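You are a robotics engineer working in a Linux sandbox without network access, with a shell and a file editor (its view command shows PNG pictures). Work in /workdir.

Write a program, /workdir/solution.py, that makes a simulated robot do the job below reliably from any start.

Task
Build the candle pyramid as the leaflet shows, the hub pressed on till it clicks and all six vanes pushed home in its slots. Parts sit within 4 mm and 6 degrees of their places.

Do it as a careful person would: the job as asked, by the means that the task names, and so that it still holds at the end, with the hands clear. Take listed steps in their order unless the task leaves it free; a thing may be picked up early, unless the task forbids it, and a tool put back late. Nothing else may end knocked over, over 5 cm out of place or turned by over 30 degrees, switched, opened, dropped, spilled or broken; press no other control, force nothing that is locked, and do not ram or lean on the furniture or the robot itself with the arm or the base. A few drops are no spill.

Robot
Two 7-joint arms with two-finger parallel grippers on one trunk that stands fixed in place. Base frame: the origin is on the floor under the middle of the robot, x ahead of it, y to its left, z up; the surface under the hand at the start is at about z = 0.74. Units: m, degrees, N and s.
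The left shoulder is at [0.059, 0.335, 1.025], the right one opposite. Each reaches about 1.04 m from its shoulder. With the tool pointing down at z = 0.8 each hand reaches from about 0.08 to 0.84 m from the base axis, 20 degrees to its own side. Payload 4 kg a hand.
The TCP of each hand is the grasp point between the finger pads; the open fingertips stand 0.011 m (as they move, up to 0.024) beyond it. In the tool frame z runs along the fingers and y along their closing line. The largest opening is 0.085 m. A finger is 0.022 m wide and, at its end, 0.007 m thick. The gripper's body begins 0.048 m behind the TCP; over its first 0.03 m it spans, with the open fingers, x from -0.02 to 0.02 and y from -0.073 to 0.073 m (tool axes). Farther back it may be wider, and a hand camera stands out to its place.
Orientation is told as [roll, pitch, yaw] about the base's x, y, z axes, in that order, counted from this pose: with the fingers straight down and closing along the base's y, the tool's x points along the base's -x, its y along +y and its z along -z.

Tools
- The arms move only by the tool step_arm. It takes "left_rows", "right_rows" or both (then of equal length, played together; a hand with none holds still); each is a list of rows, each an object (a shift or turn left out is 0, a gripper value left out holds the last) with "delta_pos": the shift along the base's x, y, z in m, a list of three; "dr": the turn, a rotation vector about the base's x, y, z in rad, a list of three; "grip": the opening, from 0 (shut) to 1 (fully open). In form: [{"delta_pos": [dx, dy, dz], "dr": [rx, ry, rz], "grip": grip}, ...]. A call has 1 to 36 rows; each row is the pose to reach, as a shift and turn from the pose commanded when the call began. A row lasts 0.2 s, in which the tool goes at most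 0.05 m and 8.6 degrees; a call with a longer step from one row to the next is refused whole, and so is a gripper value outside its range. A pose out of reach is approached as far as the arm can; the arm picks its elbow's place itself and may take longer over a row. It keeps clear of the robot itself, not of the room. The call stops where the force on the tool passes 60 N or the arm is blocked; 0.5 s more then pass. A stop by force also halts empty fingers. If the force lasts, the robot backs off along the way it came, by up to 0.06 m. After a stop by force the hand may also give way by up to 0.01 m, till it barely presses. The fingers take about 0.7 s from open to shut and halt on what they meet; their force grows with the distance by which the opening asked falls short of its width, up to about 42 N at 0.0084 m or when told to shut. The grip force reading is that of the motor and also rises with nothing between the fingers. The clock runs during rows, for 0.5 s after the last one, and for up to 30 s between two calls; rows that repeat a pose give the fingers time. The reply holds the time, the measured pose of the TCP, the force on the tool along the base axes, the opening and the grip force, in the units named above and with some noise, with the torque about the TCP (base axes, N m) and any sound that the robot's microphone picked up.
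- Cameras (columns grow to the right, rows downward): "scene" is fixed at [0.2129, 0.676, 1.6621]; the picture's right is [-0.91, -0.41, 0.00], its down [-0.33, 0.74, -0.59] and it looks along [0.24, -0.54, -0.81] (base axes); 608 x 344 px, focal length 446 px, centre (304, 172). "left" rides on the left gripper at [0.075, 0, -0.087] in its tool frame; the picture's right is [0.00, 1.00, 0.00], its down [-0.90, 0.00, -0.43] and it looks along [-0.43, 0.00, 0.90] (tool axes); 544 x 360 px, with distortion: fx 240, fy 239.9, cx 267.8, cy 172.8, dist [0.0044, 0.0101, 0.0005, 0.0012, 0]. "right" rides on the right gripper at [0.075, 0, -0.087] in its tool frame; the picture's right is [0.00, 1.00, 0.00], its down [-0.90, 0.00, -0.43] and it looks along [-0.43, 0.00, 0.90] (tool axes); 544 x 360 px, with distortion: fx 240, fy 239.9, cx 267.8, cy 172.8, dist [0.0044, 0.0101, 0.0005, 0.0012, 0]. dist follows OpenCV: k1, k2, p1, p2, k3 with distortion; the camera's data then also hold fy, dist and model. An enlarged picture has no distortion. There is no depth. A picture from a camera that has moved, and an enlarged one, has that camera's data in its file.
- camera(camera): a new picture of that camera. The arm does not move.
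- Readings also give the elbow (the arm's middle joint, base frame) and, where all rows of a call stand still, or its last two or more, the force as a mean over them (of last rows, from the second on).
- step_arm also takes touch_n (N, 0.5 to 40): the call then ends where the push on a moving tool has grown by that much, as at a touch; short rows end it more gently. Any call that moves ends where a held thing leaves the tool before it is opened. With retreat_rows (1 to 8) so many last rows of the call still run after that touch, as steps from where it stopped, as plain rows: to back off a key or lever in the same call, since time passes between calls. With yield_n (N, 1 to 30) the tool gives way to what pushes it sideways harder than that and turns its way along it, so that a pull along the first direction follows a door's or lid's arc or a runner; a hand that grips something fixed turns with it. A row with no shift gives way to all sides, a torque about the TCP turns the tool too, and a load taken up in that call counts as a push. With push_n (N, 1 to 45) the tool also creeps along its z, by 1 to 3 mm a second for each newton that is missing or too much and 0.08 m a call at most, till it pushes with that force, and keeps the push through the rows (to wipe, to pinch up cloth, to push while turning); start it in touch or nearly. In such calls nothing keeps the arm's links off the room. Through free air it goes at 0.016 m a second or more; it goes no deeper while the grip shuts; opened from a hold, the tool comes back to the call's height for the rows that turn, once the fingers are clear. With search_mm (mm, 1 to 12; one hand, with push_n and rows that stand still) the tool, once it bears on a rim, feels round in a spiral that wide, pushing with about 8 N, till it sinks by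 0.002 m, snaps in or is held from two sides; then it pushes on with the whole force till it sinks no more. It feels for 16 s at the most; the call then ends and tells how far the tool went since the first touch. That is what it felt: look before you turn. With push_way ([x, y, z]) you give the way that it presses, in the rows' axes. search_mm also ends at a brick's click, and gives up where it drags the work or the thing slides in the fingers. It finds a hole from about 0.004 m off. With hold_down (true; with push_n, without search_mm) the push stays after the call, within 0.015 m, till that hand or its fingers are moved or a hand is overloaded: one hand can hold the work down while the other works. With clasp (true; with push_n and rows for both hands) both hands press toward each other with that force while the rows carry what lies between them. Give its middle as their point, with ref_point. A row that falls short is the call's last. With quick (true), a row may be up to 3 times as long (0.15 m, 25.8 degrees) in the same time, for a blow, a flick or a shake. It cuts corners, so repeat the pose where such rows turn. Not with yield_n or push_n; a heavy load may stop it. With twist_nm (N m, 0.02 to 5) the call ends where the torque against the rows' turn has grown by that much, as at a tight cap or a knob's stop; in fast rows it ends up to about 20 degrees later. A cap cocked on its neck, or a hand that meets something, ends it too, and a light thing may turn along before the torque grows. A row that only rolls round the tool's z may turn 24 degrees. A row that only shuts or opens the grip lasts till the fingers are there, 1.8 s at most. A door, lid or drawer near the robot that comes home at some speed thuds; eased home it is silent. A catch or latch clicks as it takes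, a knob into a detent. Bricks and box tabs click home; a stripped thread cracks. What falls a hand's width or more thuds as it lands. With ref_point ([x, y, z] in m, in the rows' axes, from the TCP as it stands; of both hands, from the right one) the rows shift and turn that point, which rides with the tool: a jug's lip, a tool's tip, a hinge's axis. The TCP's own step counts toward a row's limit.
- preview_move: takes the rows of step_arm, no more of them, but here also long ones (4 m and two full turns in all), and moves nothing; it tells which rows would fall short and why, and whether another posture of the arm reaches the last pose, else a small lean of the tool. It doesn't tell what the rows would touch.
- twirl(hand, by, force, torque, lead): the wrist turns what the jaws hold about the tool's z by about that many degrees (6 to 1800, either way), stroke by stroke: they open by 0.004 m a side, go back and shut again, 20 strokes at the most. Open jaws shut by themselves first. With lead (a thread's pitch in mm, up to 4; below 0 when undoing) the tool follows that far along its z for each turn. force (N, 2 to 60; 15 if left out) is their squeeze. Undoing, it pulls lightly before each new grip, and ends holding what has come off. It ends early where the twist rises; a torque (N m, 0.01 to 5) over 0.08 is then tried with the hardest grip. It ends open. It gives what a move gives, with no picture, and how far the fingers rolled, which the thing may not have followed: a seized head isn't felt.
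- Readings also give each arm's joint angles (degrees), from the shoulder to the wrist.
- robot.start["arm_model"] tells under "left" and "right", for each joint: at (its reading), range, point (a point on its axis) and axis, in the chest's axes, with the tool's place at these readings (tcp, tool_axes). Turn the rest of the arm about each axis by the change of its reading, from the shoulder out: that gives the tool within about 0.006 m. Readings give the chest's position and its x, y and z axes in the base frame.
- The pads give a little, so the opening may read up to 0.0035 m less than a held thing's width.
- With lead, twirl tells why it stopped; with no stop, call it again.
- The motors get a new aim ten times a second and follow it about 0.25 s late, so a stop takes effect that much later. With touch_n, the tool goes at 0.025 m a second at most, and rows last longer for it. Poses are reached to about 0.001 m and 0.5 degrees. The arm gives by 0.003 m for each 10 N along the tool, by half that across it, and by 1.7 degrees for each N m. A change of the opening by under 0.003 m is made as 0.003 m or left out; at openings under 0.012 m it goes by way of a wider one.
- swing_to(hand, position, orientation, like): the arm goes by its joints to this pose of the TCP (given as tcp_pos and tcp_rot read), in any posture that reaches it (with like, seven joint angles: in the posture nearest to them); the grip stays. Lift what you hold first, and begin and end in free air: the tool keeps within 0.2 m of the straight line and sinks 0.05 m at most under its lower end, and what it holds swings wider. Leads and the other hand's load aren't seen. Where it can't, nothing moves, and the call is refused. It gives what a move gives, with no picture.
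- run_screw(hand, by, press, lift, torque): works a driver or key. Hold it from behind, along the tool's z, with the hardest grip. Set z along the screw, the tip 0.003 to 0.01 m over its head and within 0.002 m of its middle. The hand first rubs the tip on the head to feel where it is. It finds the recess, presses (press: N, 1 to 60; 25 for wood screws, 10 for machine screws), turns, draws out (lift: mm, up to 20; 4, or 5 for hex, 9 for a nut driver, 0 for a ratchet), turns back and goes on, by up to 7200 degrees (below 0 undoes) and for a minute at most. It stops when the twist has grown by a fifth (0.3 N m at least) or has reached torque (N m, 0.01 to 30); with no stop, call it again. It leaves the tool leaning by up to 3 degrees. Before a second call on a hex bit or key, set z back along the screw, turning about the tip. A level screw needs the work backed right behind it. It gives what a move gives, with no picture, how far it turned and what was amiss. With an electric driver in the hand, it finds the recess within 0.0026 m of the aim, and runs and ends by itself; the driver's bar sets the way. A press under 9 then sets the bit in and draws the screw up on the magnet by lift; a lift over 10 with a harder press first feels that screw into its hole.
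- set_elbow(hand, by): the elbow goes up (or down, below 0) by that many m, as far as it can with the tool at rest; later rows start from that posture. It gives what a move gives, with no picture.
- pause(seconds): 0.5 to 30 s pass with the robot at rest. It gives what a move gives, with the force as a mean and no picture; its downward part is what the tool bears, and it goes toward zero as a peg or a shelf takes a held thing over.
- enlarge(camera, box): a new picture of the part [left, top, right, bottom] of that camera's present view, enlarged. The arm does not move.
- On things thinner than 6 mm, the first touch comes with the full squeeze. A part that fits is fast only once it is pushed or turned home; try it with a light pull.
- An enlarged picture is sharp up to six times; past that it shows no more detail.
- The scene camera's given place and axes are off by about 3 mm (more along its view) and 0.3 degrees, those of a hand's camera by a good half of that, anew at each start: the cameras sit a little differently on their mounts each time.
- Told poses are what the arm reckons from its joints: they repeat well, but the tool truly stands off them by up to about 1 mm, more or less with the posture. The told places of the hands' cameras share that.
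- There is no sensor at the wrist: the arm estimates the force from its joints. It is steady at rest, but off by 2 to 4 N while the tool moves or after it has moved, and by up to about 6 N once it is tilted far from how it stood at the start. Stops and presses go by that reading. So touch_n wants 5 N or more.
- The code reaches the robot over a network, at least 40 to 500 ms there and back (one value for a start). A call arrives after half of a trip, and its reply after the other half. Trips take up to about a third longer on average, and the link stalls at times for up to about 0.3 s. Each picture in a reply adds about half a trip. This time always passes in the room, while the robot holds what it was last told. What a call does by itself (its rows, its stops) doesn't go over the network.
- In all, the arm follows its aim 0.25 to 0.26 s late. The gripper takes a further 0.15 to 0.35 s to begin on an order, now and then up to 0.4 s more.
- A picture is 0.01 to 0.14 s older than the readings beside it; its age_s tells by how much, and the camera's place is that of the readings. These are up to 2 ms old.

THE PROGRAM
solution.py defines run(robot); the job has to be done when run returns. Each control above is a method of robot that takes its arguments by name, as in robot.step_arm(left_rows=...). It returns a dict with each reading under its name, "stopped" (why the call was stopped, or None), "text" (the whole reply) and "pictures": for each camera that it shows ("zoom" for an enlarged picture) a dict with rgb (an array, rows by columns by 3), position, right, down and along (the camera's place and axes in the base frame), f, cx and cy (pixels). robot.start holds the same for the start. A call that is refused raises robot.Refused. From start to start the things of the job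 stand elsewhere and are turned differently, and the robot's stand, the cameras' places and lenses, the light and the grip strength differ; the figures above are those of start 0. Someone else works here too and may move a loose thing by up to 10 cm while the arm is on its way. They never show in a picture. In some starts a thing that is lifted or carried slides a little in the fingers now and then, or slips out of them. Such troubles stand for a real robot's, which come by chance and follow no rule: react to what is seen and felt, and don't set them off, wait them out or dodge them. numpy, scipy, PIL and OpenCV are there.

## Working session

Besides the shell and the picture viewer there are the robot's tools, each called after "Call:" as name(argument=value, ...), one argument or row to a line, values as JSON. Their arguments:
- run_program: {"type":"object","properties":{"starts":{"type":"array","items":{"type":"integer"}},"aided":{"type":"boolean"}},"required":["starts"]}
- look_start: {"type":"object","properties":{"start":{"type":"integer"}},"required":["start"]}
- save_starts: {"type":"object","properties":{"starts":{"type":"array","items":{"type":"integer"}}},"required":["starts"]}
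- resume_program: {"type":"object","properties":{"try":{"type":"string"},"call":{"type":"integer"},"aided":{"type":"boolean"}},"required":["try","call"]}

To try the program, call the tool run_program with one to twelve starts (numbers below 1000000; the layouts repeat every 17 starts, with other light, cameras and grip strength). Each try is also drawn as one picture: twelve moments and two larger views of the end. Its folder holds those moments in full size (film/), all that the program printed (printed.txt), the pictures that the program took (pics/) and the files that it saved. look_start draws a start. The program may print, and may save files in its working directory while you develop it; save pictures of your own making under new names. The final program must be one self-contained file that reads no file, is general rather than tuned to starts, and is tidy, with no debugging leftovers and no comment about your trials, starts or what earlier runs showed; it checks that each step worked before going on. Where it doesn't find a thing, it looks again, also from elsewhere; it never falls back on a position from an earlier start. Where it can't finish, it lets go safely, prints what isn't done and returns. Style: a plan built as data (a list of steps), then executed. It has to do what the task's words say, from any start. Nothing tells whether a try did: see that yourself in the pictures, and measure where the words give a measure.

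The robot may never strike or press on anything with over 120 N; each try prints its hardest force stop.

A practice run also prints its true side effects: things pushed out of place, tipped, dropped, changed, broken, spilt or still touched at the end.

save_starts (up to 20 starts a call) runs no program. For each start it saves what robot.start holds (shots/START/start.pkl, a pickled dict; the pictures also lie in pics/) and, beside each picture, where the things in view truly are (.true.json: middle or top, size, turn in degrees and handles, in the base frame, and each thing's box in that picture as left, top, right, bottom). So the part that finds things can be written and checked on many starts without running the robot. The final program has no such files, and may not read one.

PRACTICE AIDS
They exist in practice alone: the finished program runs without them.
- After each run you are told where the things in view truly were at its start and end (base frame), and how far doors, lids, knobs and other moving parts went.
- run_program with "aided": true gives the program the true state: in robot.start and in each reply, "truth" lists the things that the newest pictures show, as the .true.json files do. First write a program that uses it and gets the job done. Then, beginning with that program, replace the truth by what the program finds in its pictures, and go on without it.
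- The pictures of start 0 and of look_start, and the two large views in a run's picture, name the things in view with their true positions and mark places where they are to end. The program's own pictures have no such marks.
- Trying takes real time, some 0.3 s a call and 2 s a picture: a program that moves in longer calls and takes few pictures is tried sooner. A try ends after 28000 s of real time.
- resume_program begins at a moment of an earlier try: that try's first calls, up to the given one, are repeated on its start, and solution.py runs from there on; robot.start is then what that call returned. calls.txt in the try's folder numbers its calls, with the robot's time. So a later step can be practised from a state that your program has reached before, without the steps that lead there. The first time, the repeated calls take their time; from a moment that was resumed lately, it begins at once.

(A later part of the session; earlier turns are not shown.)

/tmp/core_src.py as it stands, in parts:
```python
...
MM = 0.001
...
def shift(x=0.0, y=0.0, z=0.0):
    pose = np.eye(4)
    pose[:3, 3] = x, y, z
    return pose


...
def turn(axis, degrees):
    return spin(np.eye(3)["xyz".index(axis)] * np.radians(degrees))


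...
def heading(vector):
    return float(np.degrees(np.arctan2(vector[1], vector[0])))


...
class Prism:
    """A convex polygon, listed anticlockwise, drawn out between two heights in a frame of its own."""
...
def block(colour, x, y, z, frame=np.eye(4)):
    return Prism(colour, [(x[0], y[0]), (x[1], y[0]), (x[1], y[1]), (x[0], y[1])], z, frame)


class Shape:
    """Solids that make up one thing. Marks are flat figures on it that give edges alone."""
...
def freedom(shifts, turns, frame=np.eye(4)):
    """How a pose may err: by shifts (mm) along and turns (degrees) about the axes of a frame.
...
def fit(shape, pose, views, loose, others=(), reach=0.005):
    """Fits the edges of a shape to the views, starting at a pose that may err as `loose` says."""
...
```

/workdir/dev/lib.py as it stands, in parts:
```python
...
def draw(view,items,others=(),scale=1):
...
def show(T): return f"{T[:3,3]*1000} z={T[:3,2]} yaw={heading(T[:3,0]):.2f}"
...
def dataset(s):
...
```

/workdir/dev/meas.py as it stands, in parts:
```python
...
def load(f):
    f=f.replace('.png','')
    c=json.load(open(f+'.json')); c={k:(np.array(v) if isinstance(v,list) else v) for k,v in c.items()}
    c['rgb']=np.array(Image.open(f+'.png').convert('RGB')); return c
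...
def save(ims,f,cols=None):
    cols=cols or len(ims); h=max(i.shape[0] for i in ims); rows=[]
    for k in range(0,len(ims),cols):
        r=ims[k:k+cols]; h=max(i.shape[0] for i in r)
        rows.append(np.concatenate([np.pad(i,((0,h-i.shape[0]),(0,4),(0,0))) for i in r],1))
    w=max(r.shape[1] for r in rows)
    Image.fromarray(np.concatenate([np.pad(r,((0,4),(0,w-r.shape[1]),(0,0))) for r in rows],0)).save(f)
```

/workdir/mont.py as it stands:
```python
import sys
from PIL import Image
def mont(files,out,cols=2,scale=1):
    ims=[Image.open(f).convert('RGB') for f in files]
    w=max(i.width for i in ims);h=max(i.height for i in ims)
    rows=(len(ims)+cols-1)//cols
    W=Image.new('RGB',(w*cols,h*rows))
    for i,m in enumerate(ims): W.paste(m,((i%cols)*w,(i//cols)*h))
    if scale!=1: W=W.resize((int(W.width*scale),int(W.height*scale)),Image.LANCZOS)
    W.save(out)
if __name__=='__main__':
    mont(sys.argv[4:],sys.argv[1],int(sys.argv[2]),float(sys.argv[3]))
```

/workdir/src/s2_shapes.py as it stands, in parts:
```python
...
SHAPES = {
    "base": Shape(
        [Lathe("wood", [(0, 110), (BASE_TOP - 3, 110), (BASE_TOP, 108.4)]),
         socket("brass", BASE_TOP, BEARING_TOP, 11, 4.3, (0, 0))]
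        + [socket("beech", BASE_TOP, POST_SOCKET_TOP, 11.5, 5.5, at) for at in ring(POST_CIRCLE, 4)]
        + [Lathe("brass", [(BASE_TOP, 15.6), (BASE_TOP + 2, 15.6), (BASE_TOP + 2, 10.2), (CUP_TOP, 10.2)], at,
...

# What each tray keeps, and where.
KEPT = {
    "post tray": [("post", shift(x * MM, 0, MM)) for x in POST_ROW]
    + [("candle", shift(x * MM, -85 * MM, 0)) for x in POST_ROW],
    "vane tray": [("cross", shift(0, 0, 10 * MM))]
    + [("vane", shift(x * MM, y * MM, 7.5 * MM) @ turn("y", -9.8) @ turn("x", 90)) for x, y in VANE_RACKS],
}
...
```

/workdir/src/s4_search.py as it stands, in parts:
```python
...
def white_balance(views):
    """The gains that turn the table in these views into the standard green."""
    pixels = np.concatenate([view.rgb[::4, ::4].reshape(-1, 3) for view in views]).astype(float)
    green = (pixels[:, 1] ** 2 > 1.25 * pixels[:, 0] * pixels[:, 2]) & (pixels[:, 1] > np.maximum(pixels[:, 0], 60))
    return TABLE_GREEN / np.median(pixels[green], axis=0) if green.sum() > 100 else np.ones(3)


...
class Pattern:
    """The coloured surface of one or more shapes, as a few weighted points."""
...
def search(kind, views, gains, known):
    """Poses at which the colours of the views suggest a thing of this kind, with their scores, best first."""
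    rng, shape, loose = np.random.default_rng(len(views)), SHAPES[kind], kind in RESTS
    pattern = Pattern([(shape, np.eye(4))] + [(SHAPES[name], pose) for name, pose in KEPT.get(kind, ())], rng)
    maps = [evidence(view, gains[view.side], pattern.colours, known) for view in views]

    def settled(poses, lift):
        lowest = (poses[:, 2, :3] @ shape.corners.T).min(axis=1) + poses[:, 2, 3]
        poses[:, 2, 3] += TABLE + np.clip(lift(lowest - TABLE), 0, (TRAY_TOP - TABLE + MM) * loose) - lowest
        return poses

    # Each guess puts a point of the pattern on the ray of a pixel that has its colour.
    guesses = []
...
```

View /workdir/pics/m.png

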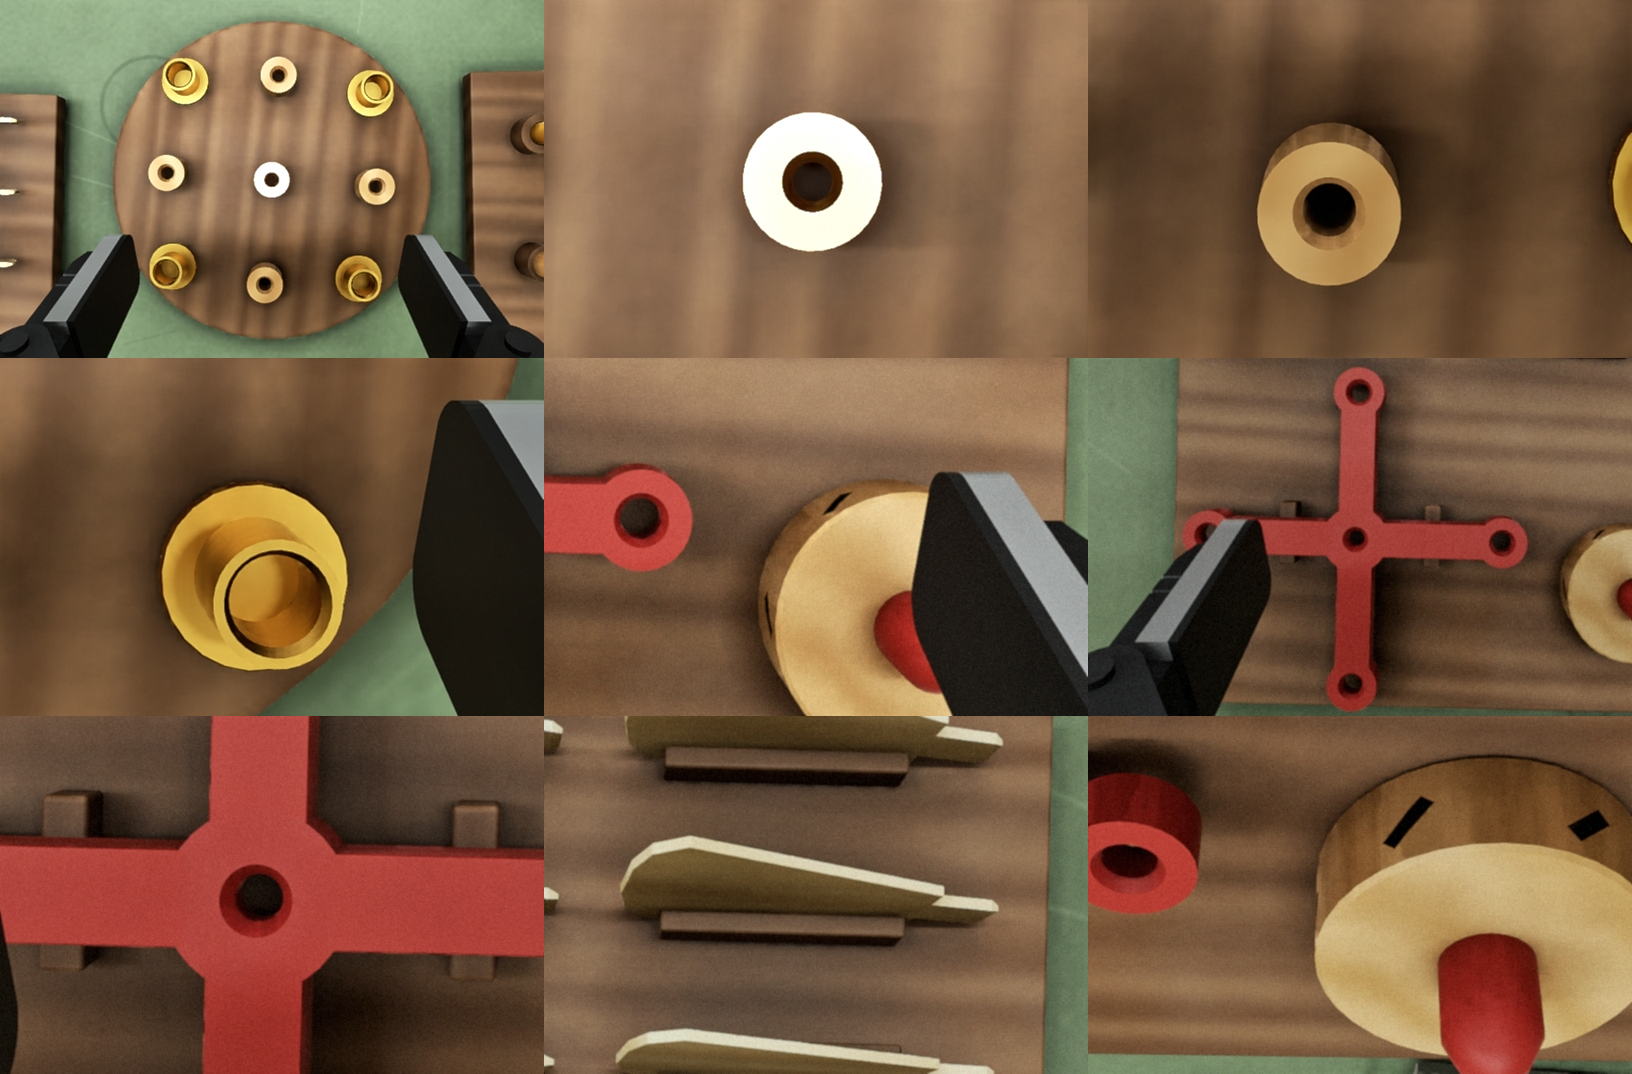

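View /workdir/pics/m2.png

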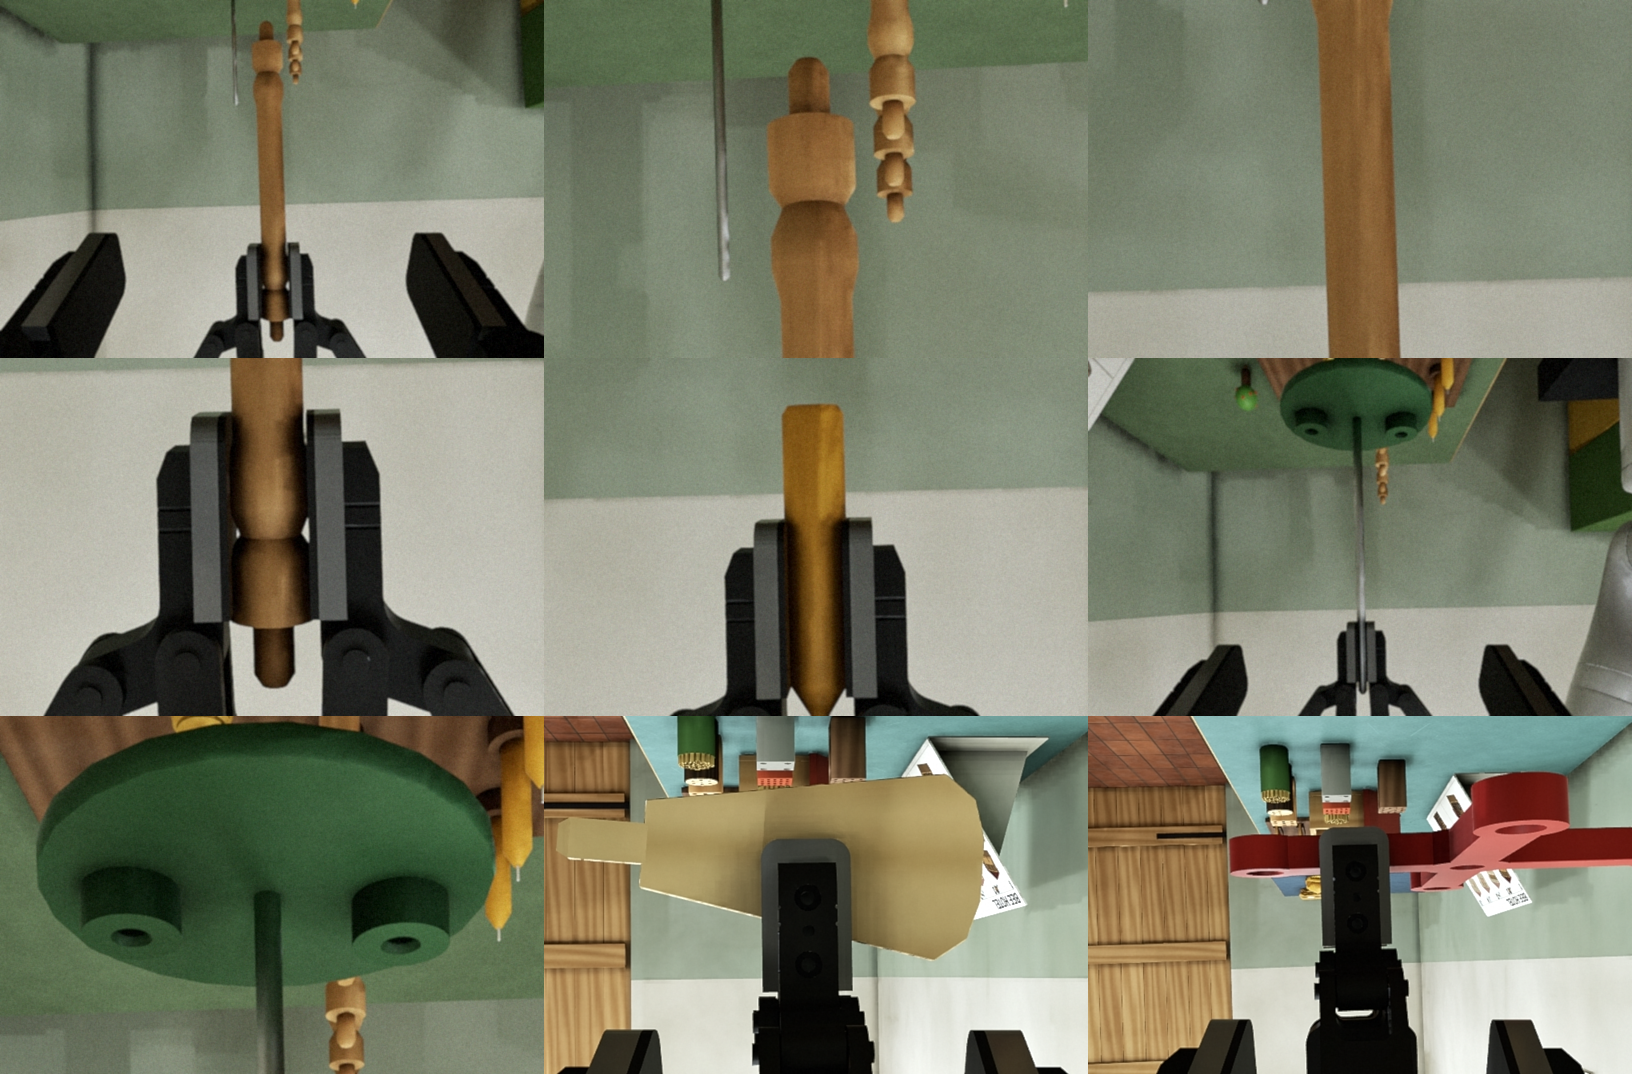

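```bash
cd /workdir && python3 mont.py pics/m.png 3 1 runs/003_start0/pics/0{11,14,15,16,29,32}_zoom.png runs/006_start0/pics/0{06,07,08,09,13,14}_zoom.png
```

```text
(no output)
```

View /workdir/pics/m.png

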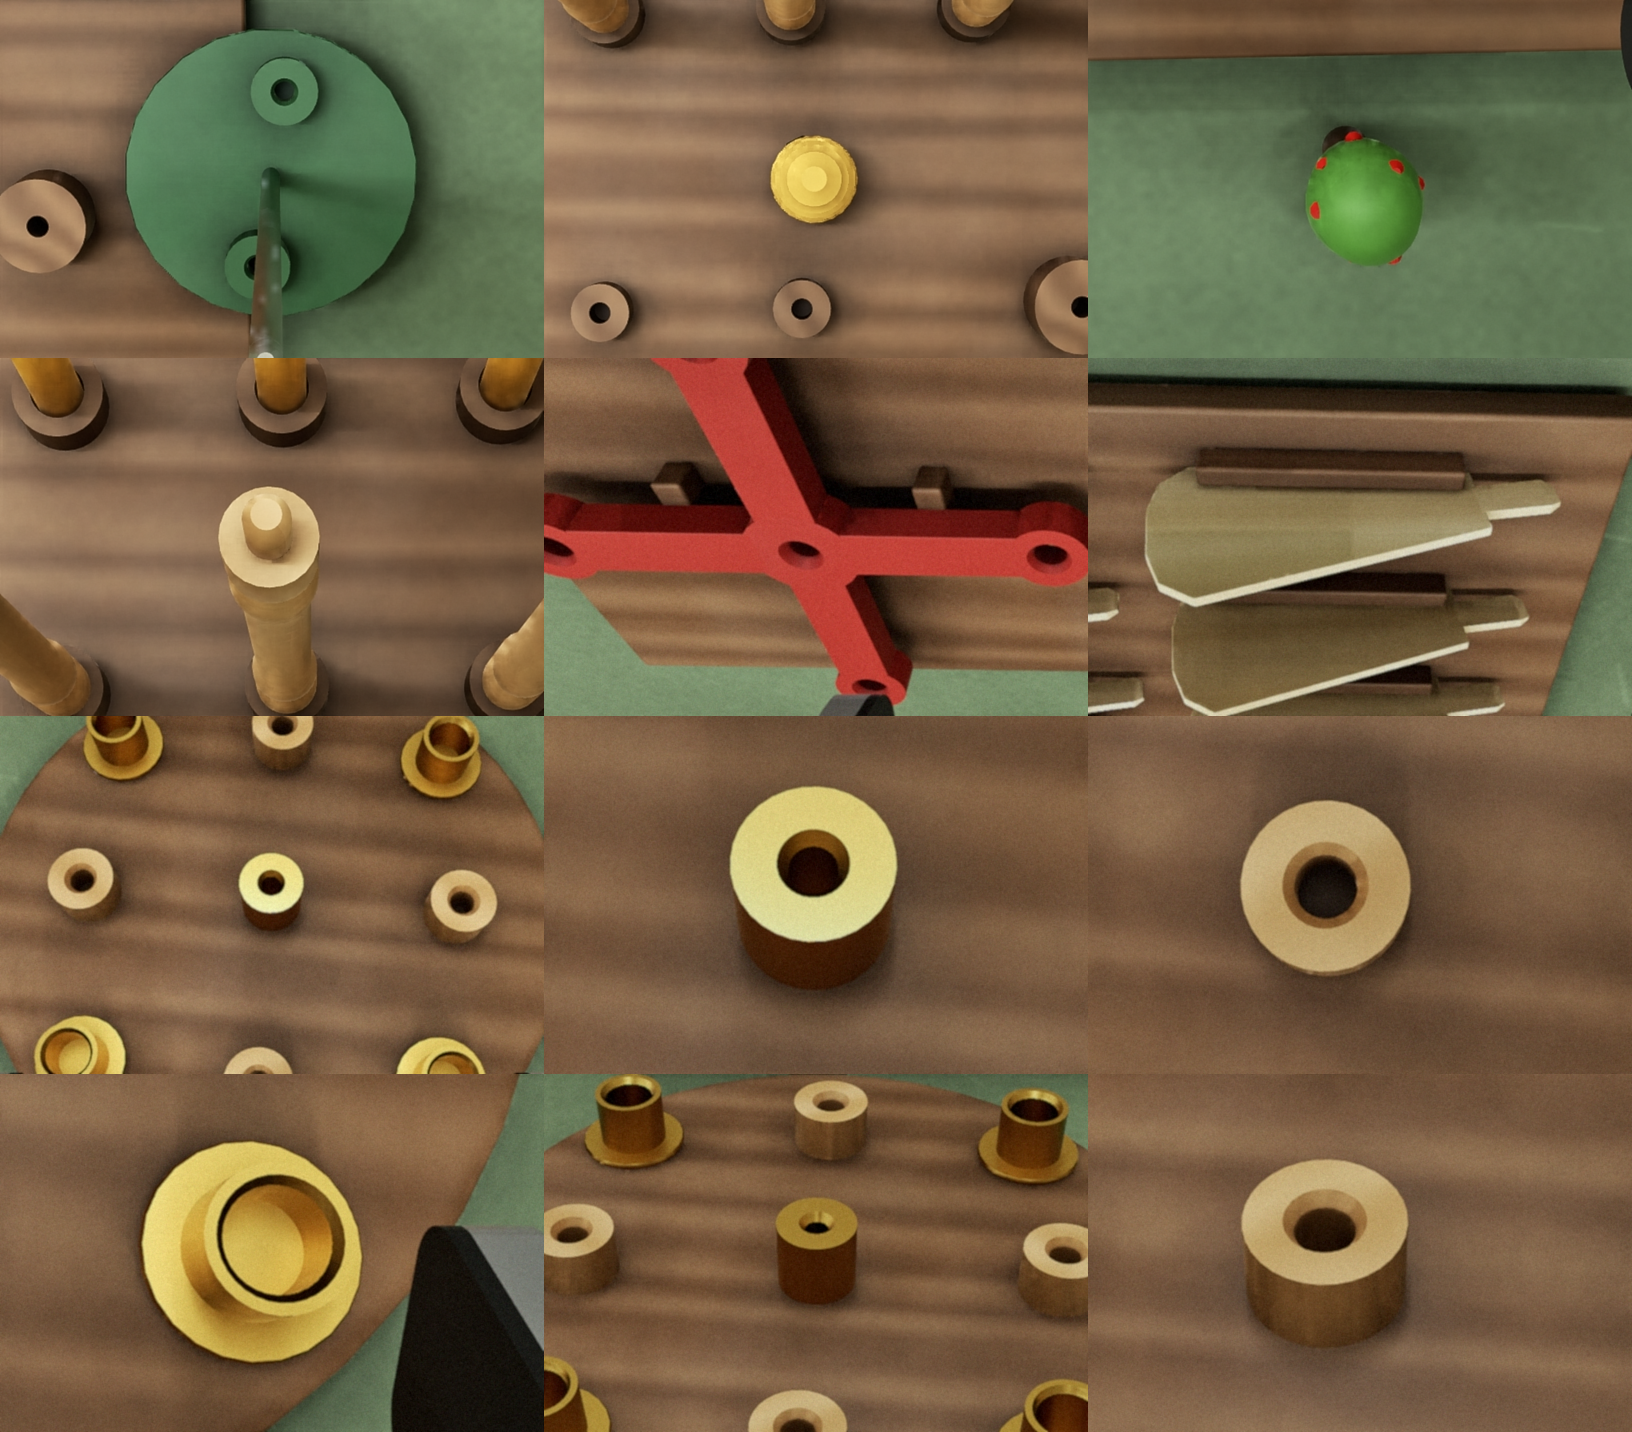

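```bash
cd /workdir/dev && cat > t9.py <<'E'
from lib import *
ims=[]
for s in (20,23):
    T,E,S,tr=dataset(s)
    ims+=[v.rgb for v in S]
save(ims,'/workdir/pics/m.png',4)
E
python3 t9.py; python3 - <<'E'
import json,glob
names=set()
for f in glob.glob('/workdir/shots/*/pics/*.true.json'):
    for t in json.load(open(f))['things']: names.add(t['name'])
print(names)
E
```

```text
{'pyramid cross', 'pyramid vane', 'beeswax candle', 'turned post', 'pyramid turntable', 'skep figure', 'apple tree figure', 'pyramid base'}
```

View /workdir/pics/m.png

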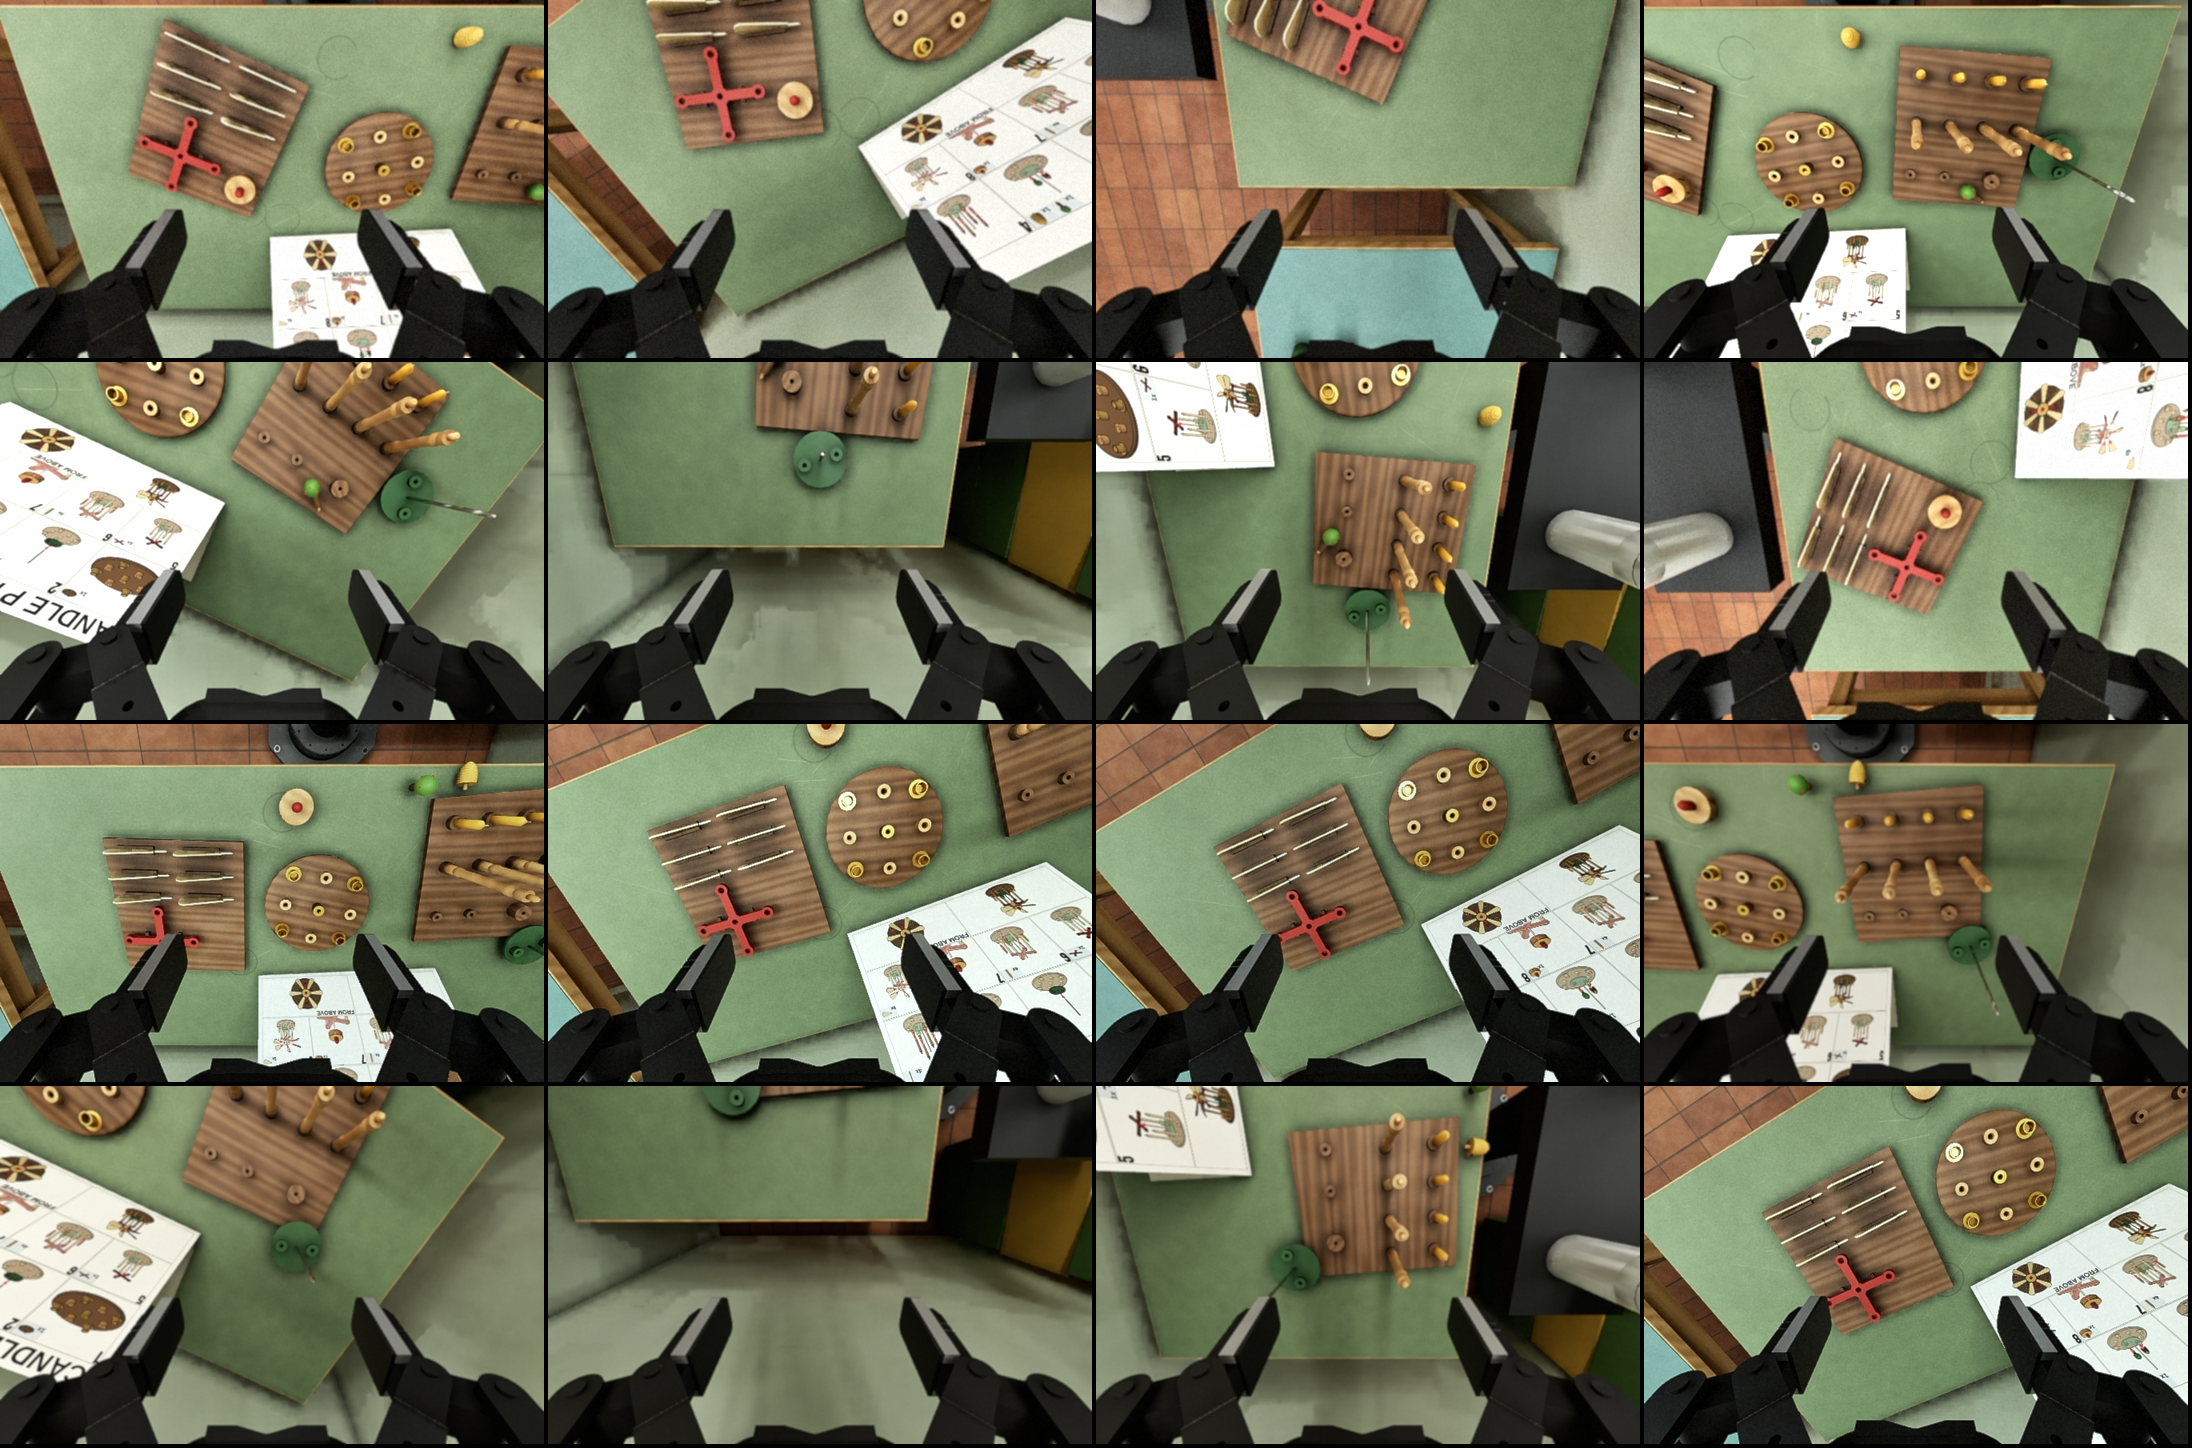

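```bash
cd /workdir && python3 - <<'E'
import re
p='src/s2_shapes.py'; s=open(p).read()
s=s.replace('''# What each tray keeps, and where.''','''# The leaflet is told by its white margin and the table round it.
LEAFLET_FACE = shift(-110 * MM) @ turn("y", -68)
LEAFLET_MARGIN = Shape(
    [block("paper", (0, 20), (-211, 211), (0, 0.1), LEAFLET_FACE), block("table", (-135, -110), (-235, 235), (0, 0.1))]
    + [block("paper", (20, 200), y, (0, 0.1), LEAFLET_FACE) for y in ((-211, -191), (191, 211))]
    + [block("table", (0, 120), y, (0, 0.1), LEAFLET_FACE) for y in ((-236, -211), (211, 236))])

# What each tray keeps, and where.''')
open(p,'w').write(s)
p='src/s4_search.py'; s=open(p).read()
s=s.replace('''    pattern = Pattern([(shape, np.eye(4))] + [(SHAPES[name], pose) for name, pose in KEPT.get(kind, ())], rng)
''','''    look = LEAFLET_MARGIN if kind == "leaflet" else shape
    pattern = Pattern([(look, np.eye(4))] + [(SHAPES[name], pose) for name, pose in KEPT.get(kind, ())], rng)
''')
open(p,'w').write(s)
E
cd dev; cat > t10.py <<'E'
from lib import *
for s in range(17,26):
    T,E,S,tr=dataset(s)
    gains={h:white_balance([v for v in S if v.side==h]) for h in E}
    t=time.time(); r=search('leaflet',S,gains,[]); t1=time.time()-t
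    out=[]
    for pose,sc in r[:3]:
        m=fit(SHAPES['leaflet'],pose,S,freedom([4,4,.5],[.1,.1,2],pose),[],reach=0.012)
        out.append('%.2f q%.2f %s %.0f'%(sc,m.quality,np.round(m.pose[:2,3]*1e3),heading(m.pose[:3,0])))
    print(s,np.round(T[:2,3]*1e3),' | '.join(out),'%.1f'%t1)
E
python3 t10.py
```

```text
17 [395.  42.] 4.94 q0.33 [787. -39.] -8 | 4.81 q0.34 [787. -36.] -8 | 4.66 q0.31 [785. -51.] -8 0.2
18 [468.   1.] 6.74 q0.51 [ 765. -105.] 3 | 6.69 q0.51 [ 765. -105.] 3 | 6.65 q0.50 [ 765. -105.] 3 0.2
19 [527.  70.] 6.32 q0.70 [852. -36.] -2 | 6.31 q0.70 [852. -36.] -2 | 6.31 q0.70 [852. -36.] -2 0.2
20 [496.   6.] 6.95 q0.60 [774.  -2.] 3 | 6.92 q0.60 [774.  -2.] 3 | 6.86 q0.60 [774.  -2.] 3 0.2
21 [364. -20.] 6.75 q0.47 [762.  53.] 1 | 6.63 q0.47 [762.  53.] 1 | 6.61 q0.44 [762.  52.] 1 0.2
22 [403. -27.] 6.78 q0.46 [791. -61.] 2 | 6.75 q0.46 [791. -61.] 2 | 6.73 q0.43 [791. -62.] 2 0.2
23 [ 530. -121.] 7.73 q0.71 [815. -32.] 3 | 7.64 q0.71 [815. -32.] 3 | 6.95 q0.36 [ 819. -109.] 3 0.2
24 [494. -46.] 6.95 q0.56 [809. -77.] -0 | 6.83 q0.56 [809. -77.] -0 | 5.25 q0.33 [ 809. -149.] -0 0.2
25 [497.   1.] 6.25 q0.79 [846.   0.] 1 | 6.23 q0.79 [846.   0.] 1 | 5.57 q0.80 [847.   0.] 1 0.2
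```

```bash
cd /workdir/dev; cat > t10.py <<'E'
from lib import *
ims=[]
for s in (17,21,22):
    T,E,S,tr=dataset(s)
    gains={h:white_balance([v for v in S if v.side==h]) for h in E}
    r=search('leaflet',S,gains,[])
    m=max((fit(SHAPES['leaflet'],pose,S,freedom([4,4,.5],[.1,.1,2],pose),[],reach=0.012) for pose,_ in r[:3]),key=lambda m:m.quality)
    ims+=[draw(S[k],[(SHAPES['leaflet'],m.pose)]) for k in (1,4,6,7)]
save(ims,'/workdir/pics/m.png',4)
E
python3 t10.py
```

```text
(no output)
```

View /workdir/pics/m.png

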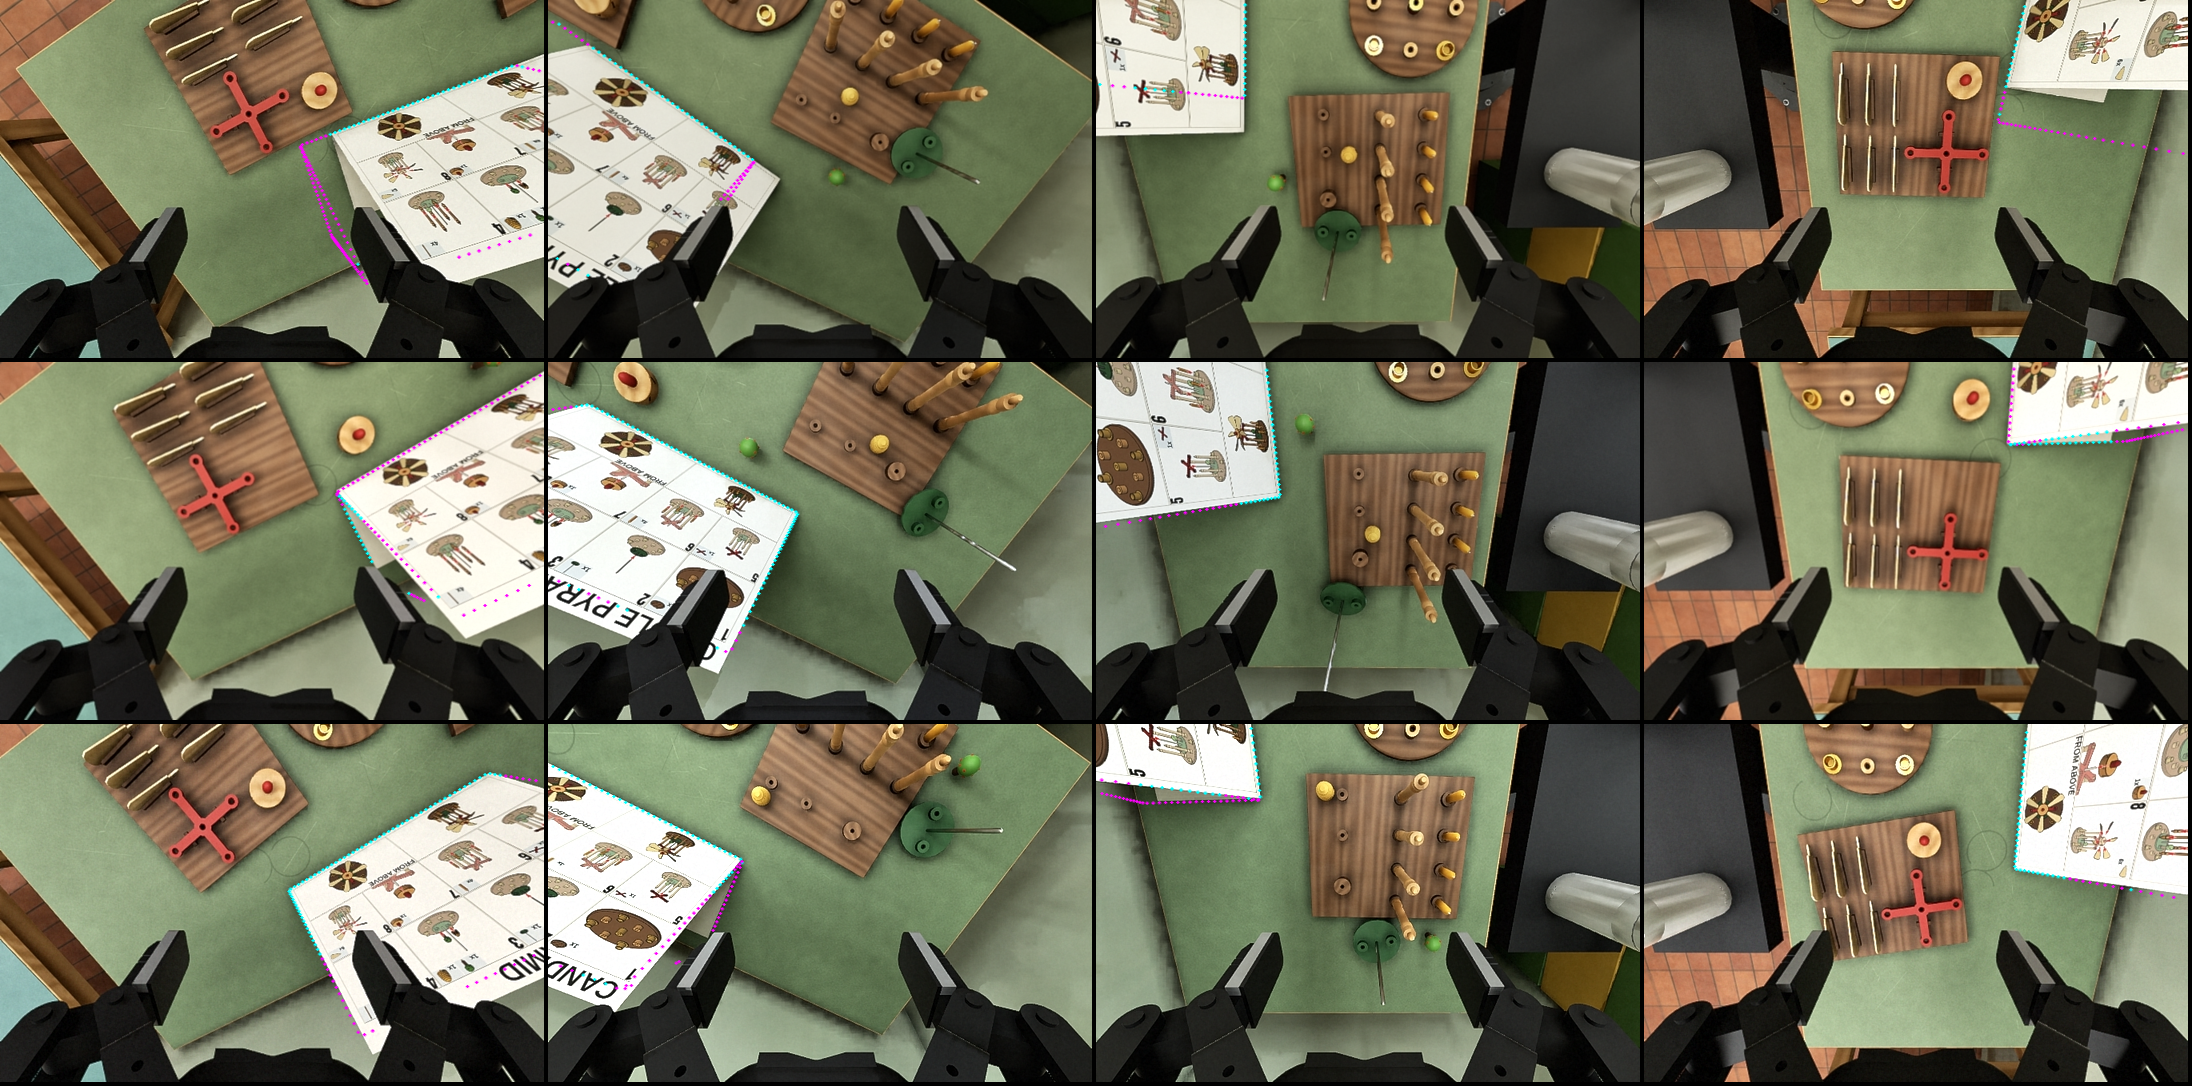

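```bash
cd /workdir/dev; cat > t10.py <<'E'
from lib import *
D=[]
for s in range(17,26):
    T,E,S,tr=dataset(s)
    gains={h:white_balance([v for v in S if v.side==h]) for h in E}
    r=search('leaflet',S,gains,[])
    m=max((fit(SHAPES['leaflet'],r[0][0]@shift(0,dy),S,freedom([4,6,.5],[.1,.1,2],r[0][0]),[],reach=0.012) for dy in np.arange(-0.08,0.09,0.02)),key=lambda m:m.quality)
    D.append((S,m.pose)); print(s,round(m.quality,2),show(m.pose))
for a in (66,68,70,72,74,76):
  row=[]
  for L in (290,297,304,311):
    c,h=L*np.cos(np.radians(a)),L*np.sin(np.radians(a))
    sh=Shape([Prism("paper", [(-110, 0), (-110+2*c, 0), (-110+c, h)], (-210, 210), turn("x", 90))])
    row.append(np.mean([fit(sh,p,S,freedom([2,2,.5],[.1,.1,1],p),[],reach=0.005).quality for S,p in D]))
  print(a,np.round(row,3))
E
python3 t10.py
```

```text
17 0.65 [796.41    28.2668 740.224 ] z=[ 0.0002 -0.0005  1.    ] yaw=-8.05
18 0.51 [ 764.8995 -105.3932  740.2049] z=[0.0003 0.     1.    ] yaw=3.04
19 0.7 [852.4551 -35.9065 740.1822] z=[0.0003 0.0001 1.    ] yaw=-2.00
20 0.6 [773.5845  -1.6665 740.0181] z=[0.0001 0.0001 1.    ] yaw=2.95
21 0.47 [762.2477  53.3326 740.0694] z=[ 0.0002 -0.0006  1.    ] yaw=1.44
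22 0.45 [791.1193 -61.4028 740.0474] z=[0.0001 0.0002 1.    ] yaw=1.56
23 0.71 [814.9729 -31.9808 740.0604] z=[0.0001 0.0003 1.    ] yaw=2.95
24 0.56 [809.4051 -77.03   740.074 ] z=[0.0001 0.0003 1.    ] yaw=-0.21
25 0.79 [846.4664   0.2516 740.1252] z=[0.0002 0.0002 1.    ] yaw=1.24
66 [0.622 0.625 0.628 0.634]
68 [0.596 0.6   0.603 0.604]
70 [0.579 0.581 0.583 0.587]
72 [0.565 0.573 0.573 0.573]
74 [0.548 0.551 0.554 0.558]
76 [0.531 0.535 0.536 0.543]
```

```bash
cd /workdir/dev; python3 - <<'E'
s=open('t10.py').read()
s=s[:s.index('for a in (66')].replace("; print(s,round(m.quality,2),show(m.pose))","")+'''
for S,p in D:
  R=[]
  for a in (56,59,62,65,68,71):
   for L in (297,):
    c,h=L*np.cos(np.radians(a)),L*np.sin(np.radians(a))
    sh=Shape([Prism("paper", [(-110, 0), (-110+2*c, 0), (-110+c, h)], (-210, 210), turn("x", 90))])
    R.append(round(fit(sh,p,S,freedom([2,2,.5],[.1,.1,1],p),[],reach=0.005).quality,2))
  print(R)
'''
open('t10.py','w').write(s)
E
python3 t10.py
```

```text
[0.62, 0.7, 0.68, 0.67, 0.64, 0.63]
[0.49, 0.63, 0.66, 0.57, 0.54, 0.52]
[0.73, 0.74, 0.75, 0.74, 0.71, 0.69]
[0.55, 0.56, 0.58, 0.56, 0.52, 0.51]
[0.52, 0.56, 0.61, 0.56, 0.51, 0.48]
[0.64, 0.72, 0.71, 0.59, 0.52, 0.48]
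[0.79, 0.8, 0.76, 0.73, 0.72, 0.69]
[0.7, 0.81, 0.77, 0.67, 0.59, 0.53]
[0.71, 0.71, 0.65, 0.66, 0.64, 0.62]
```

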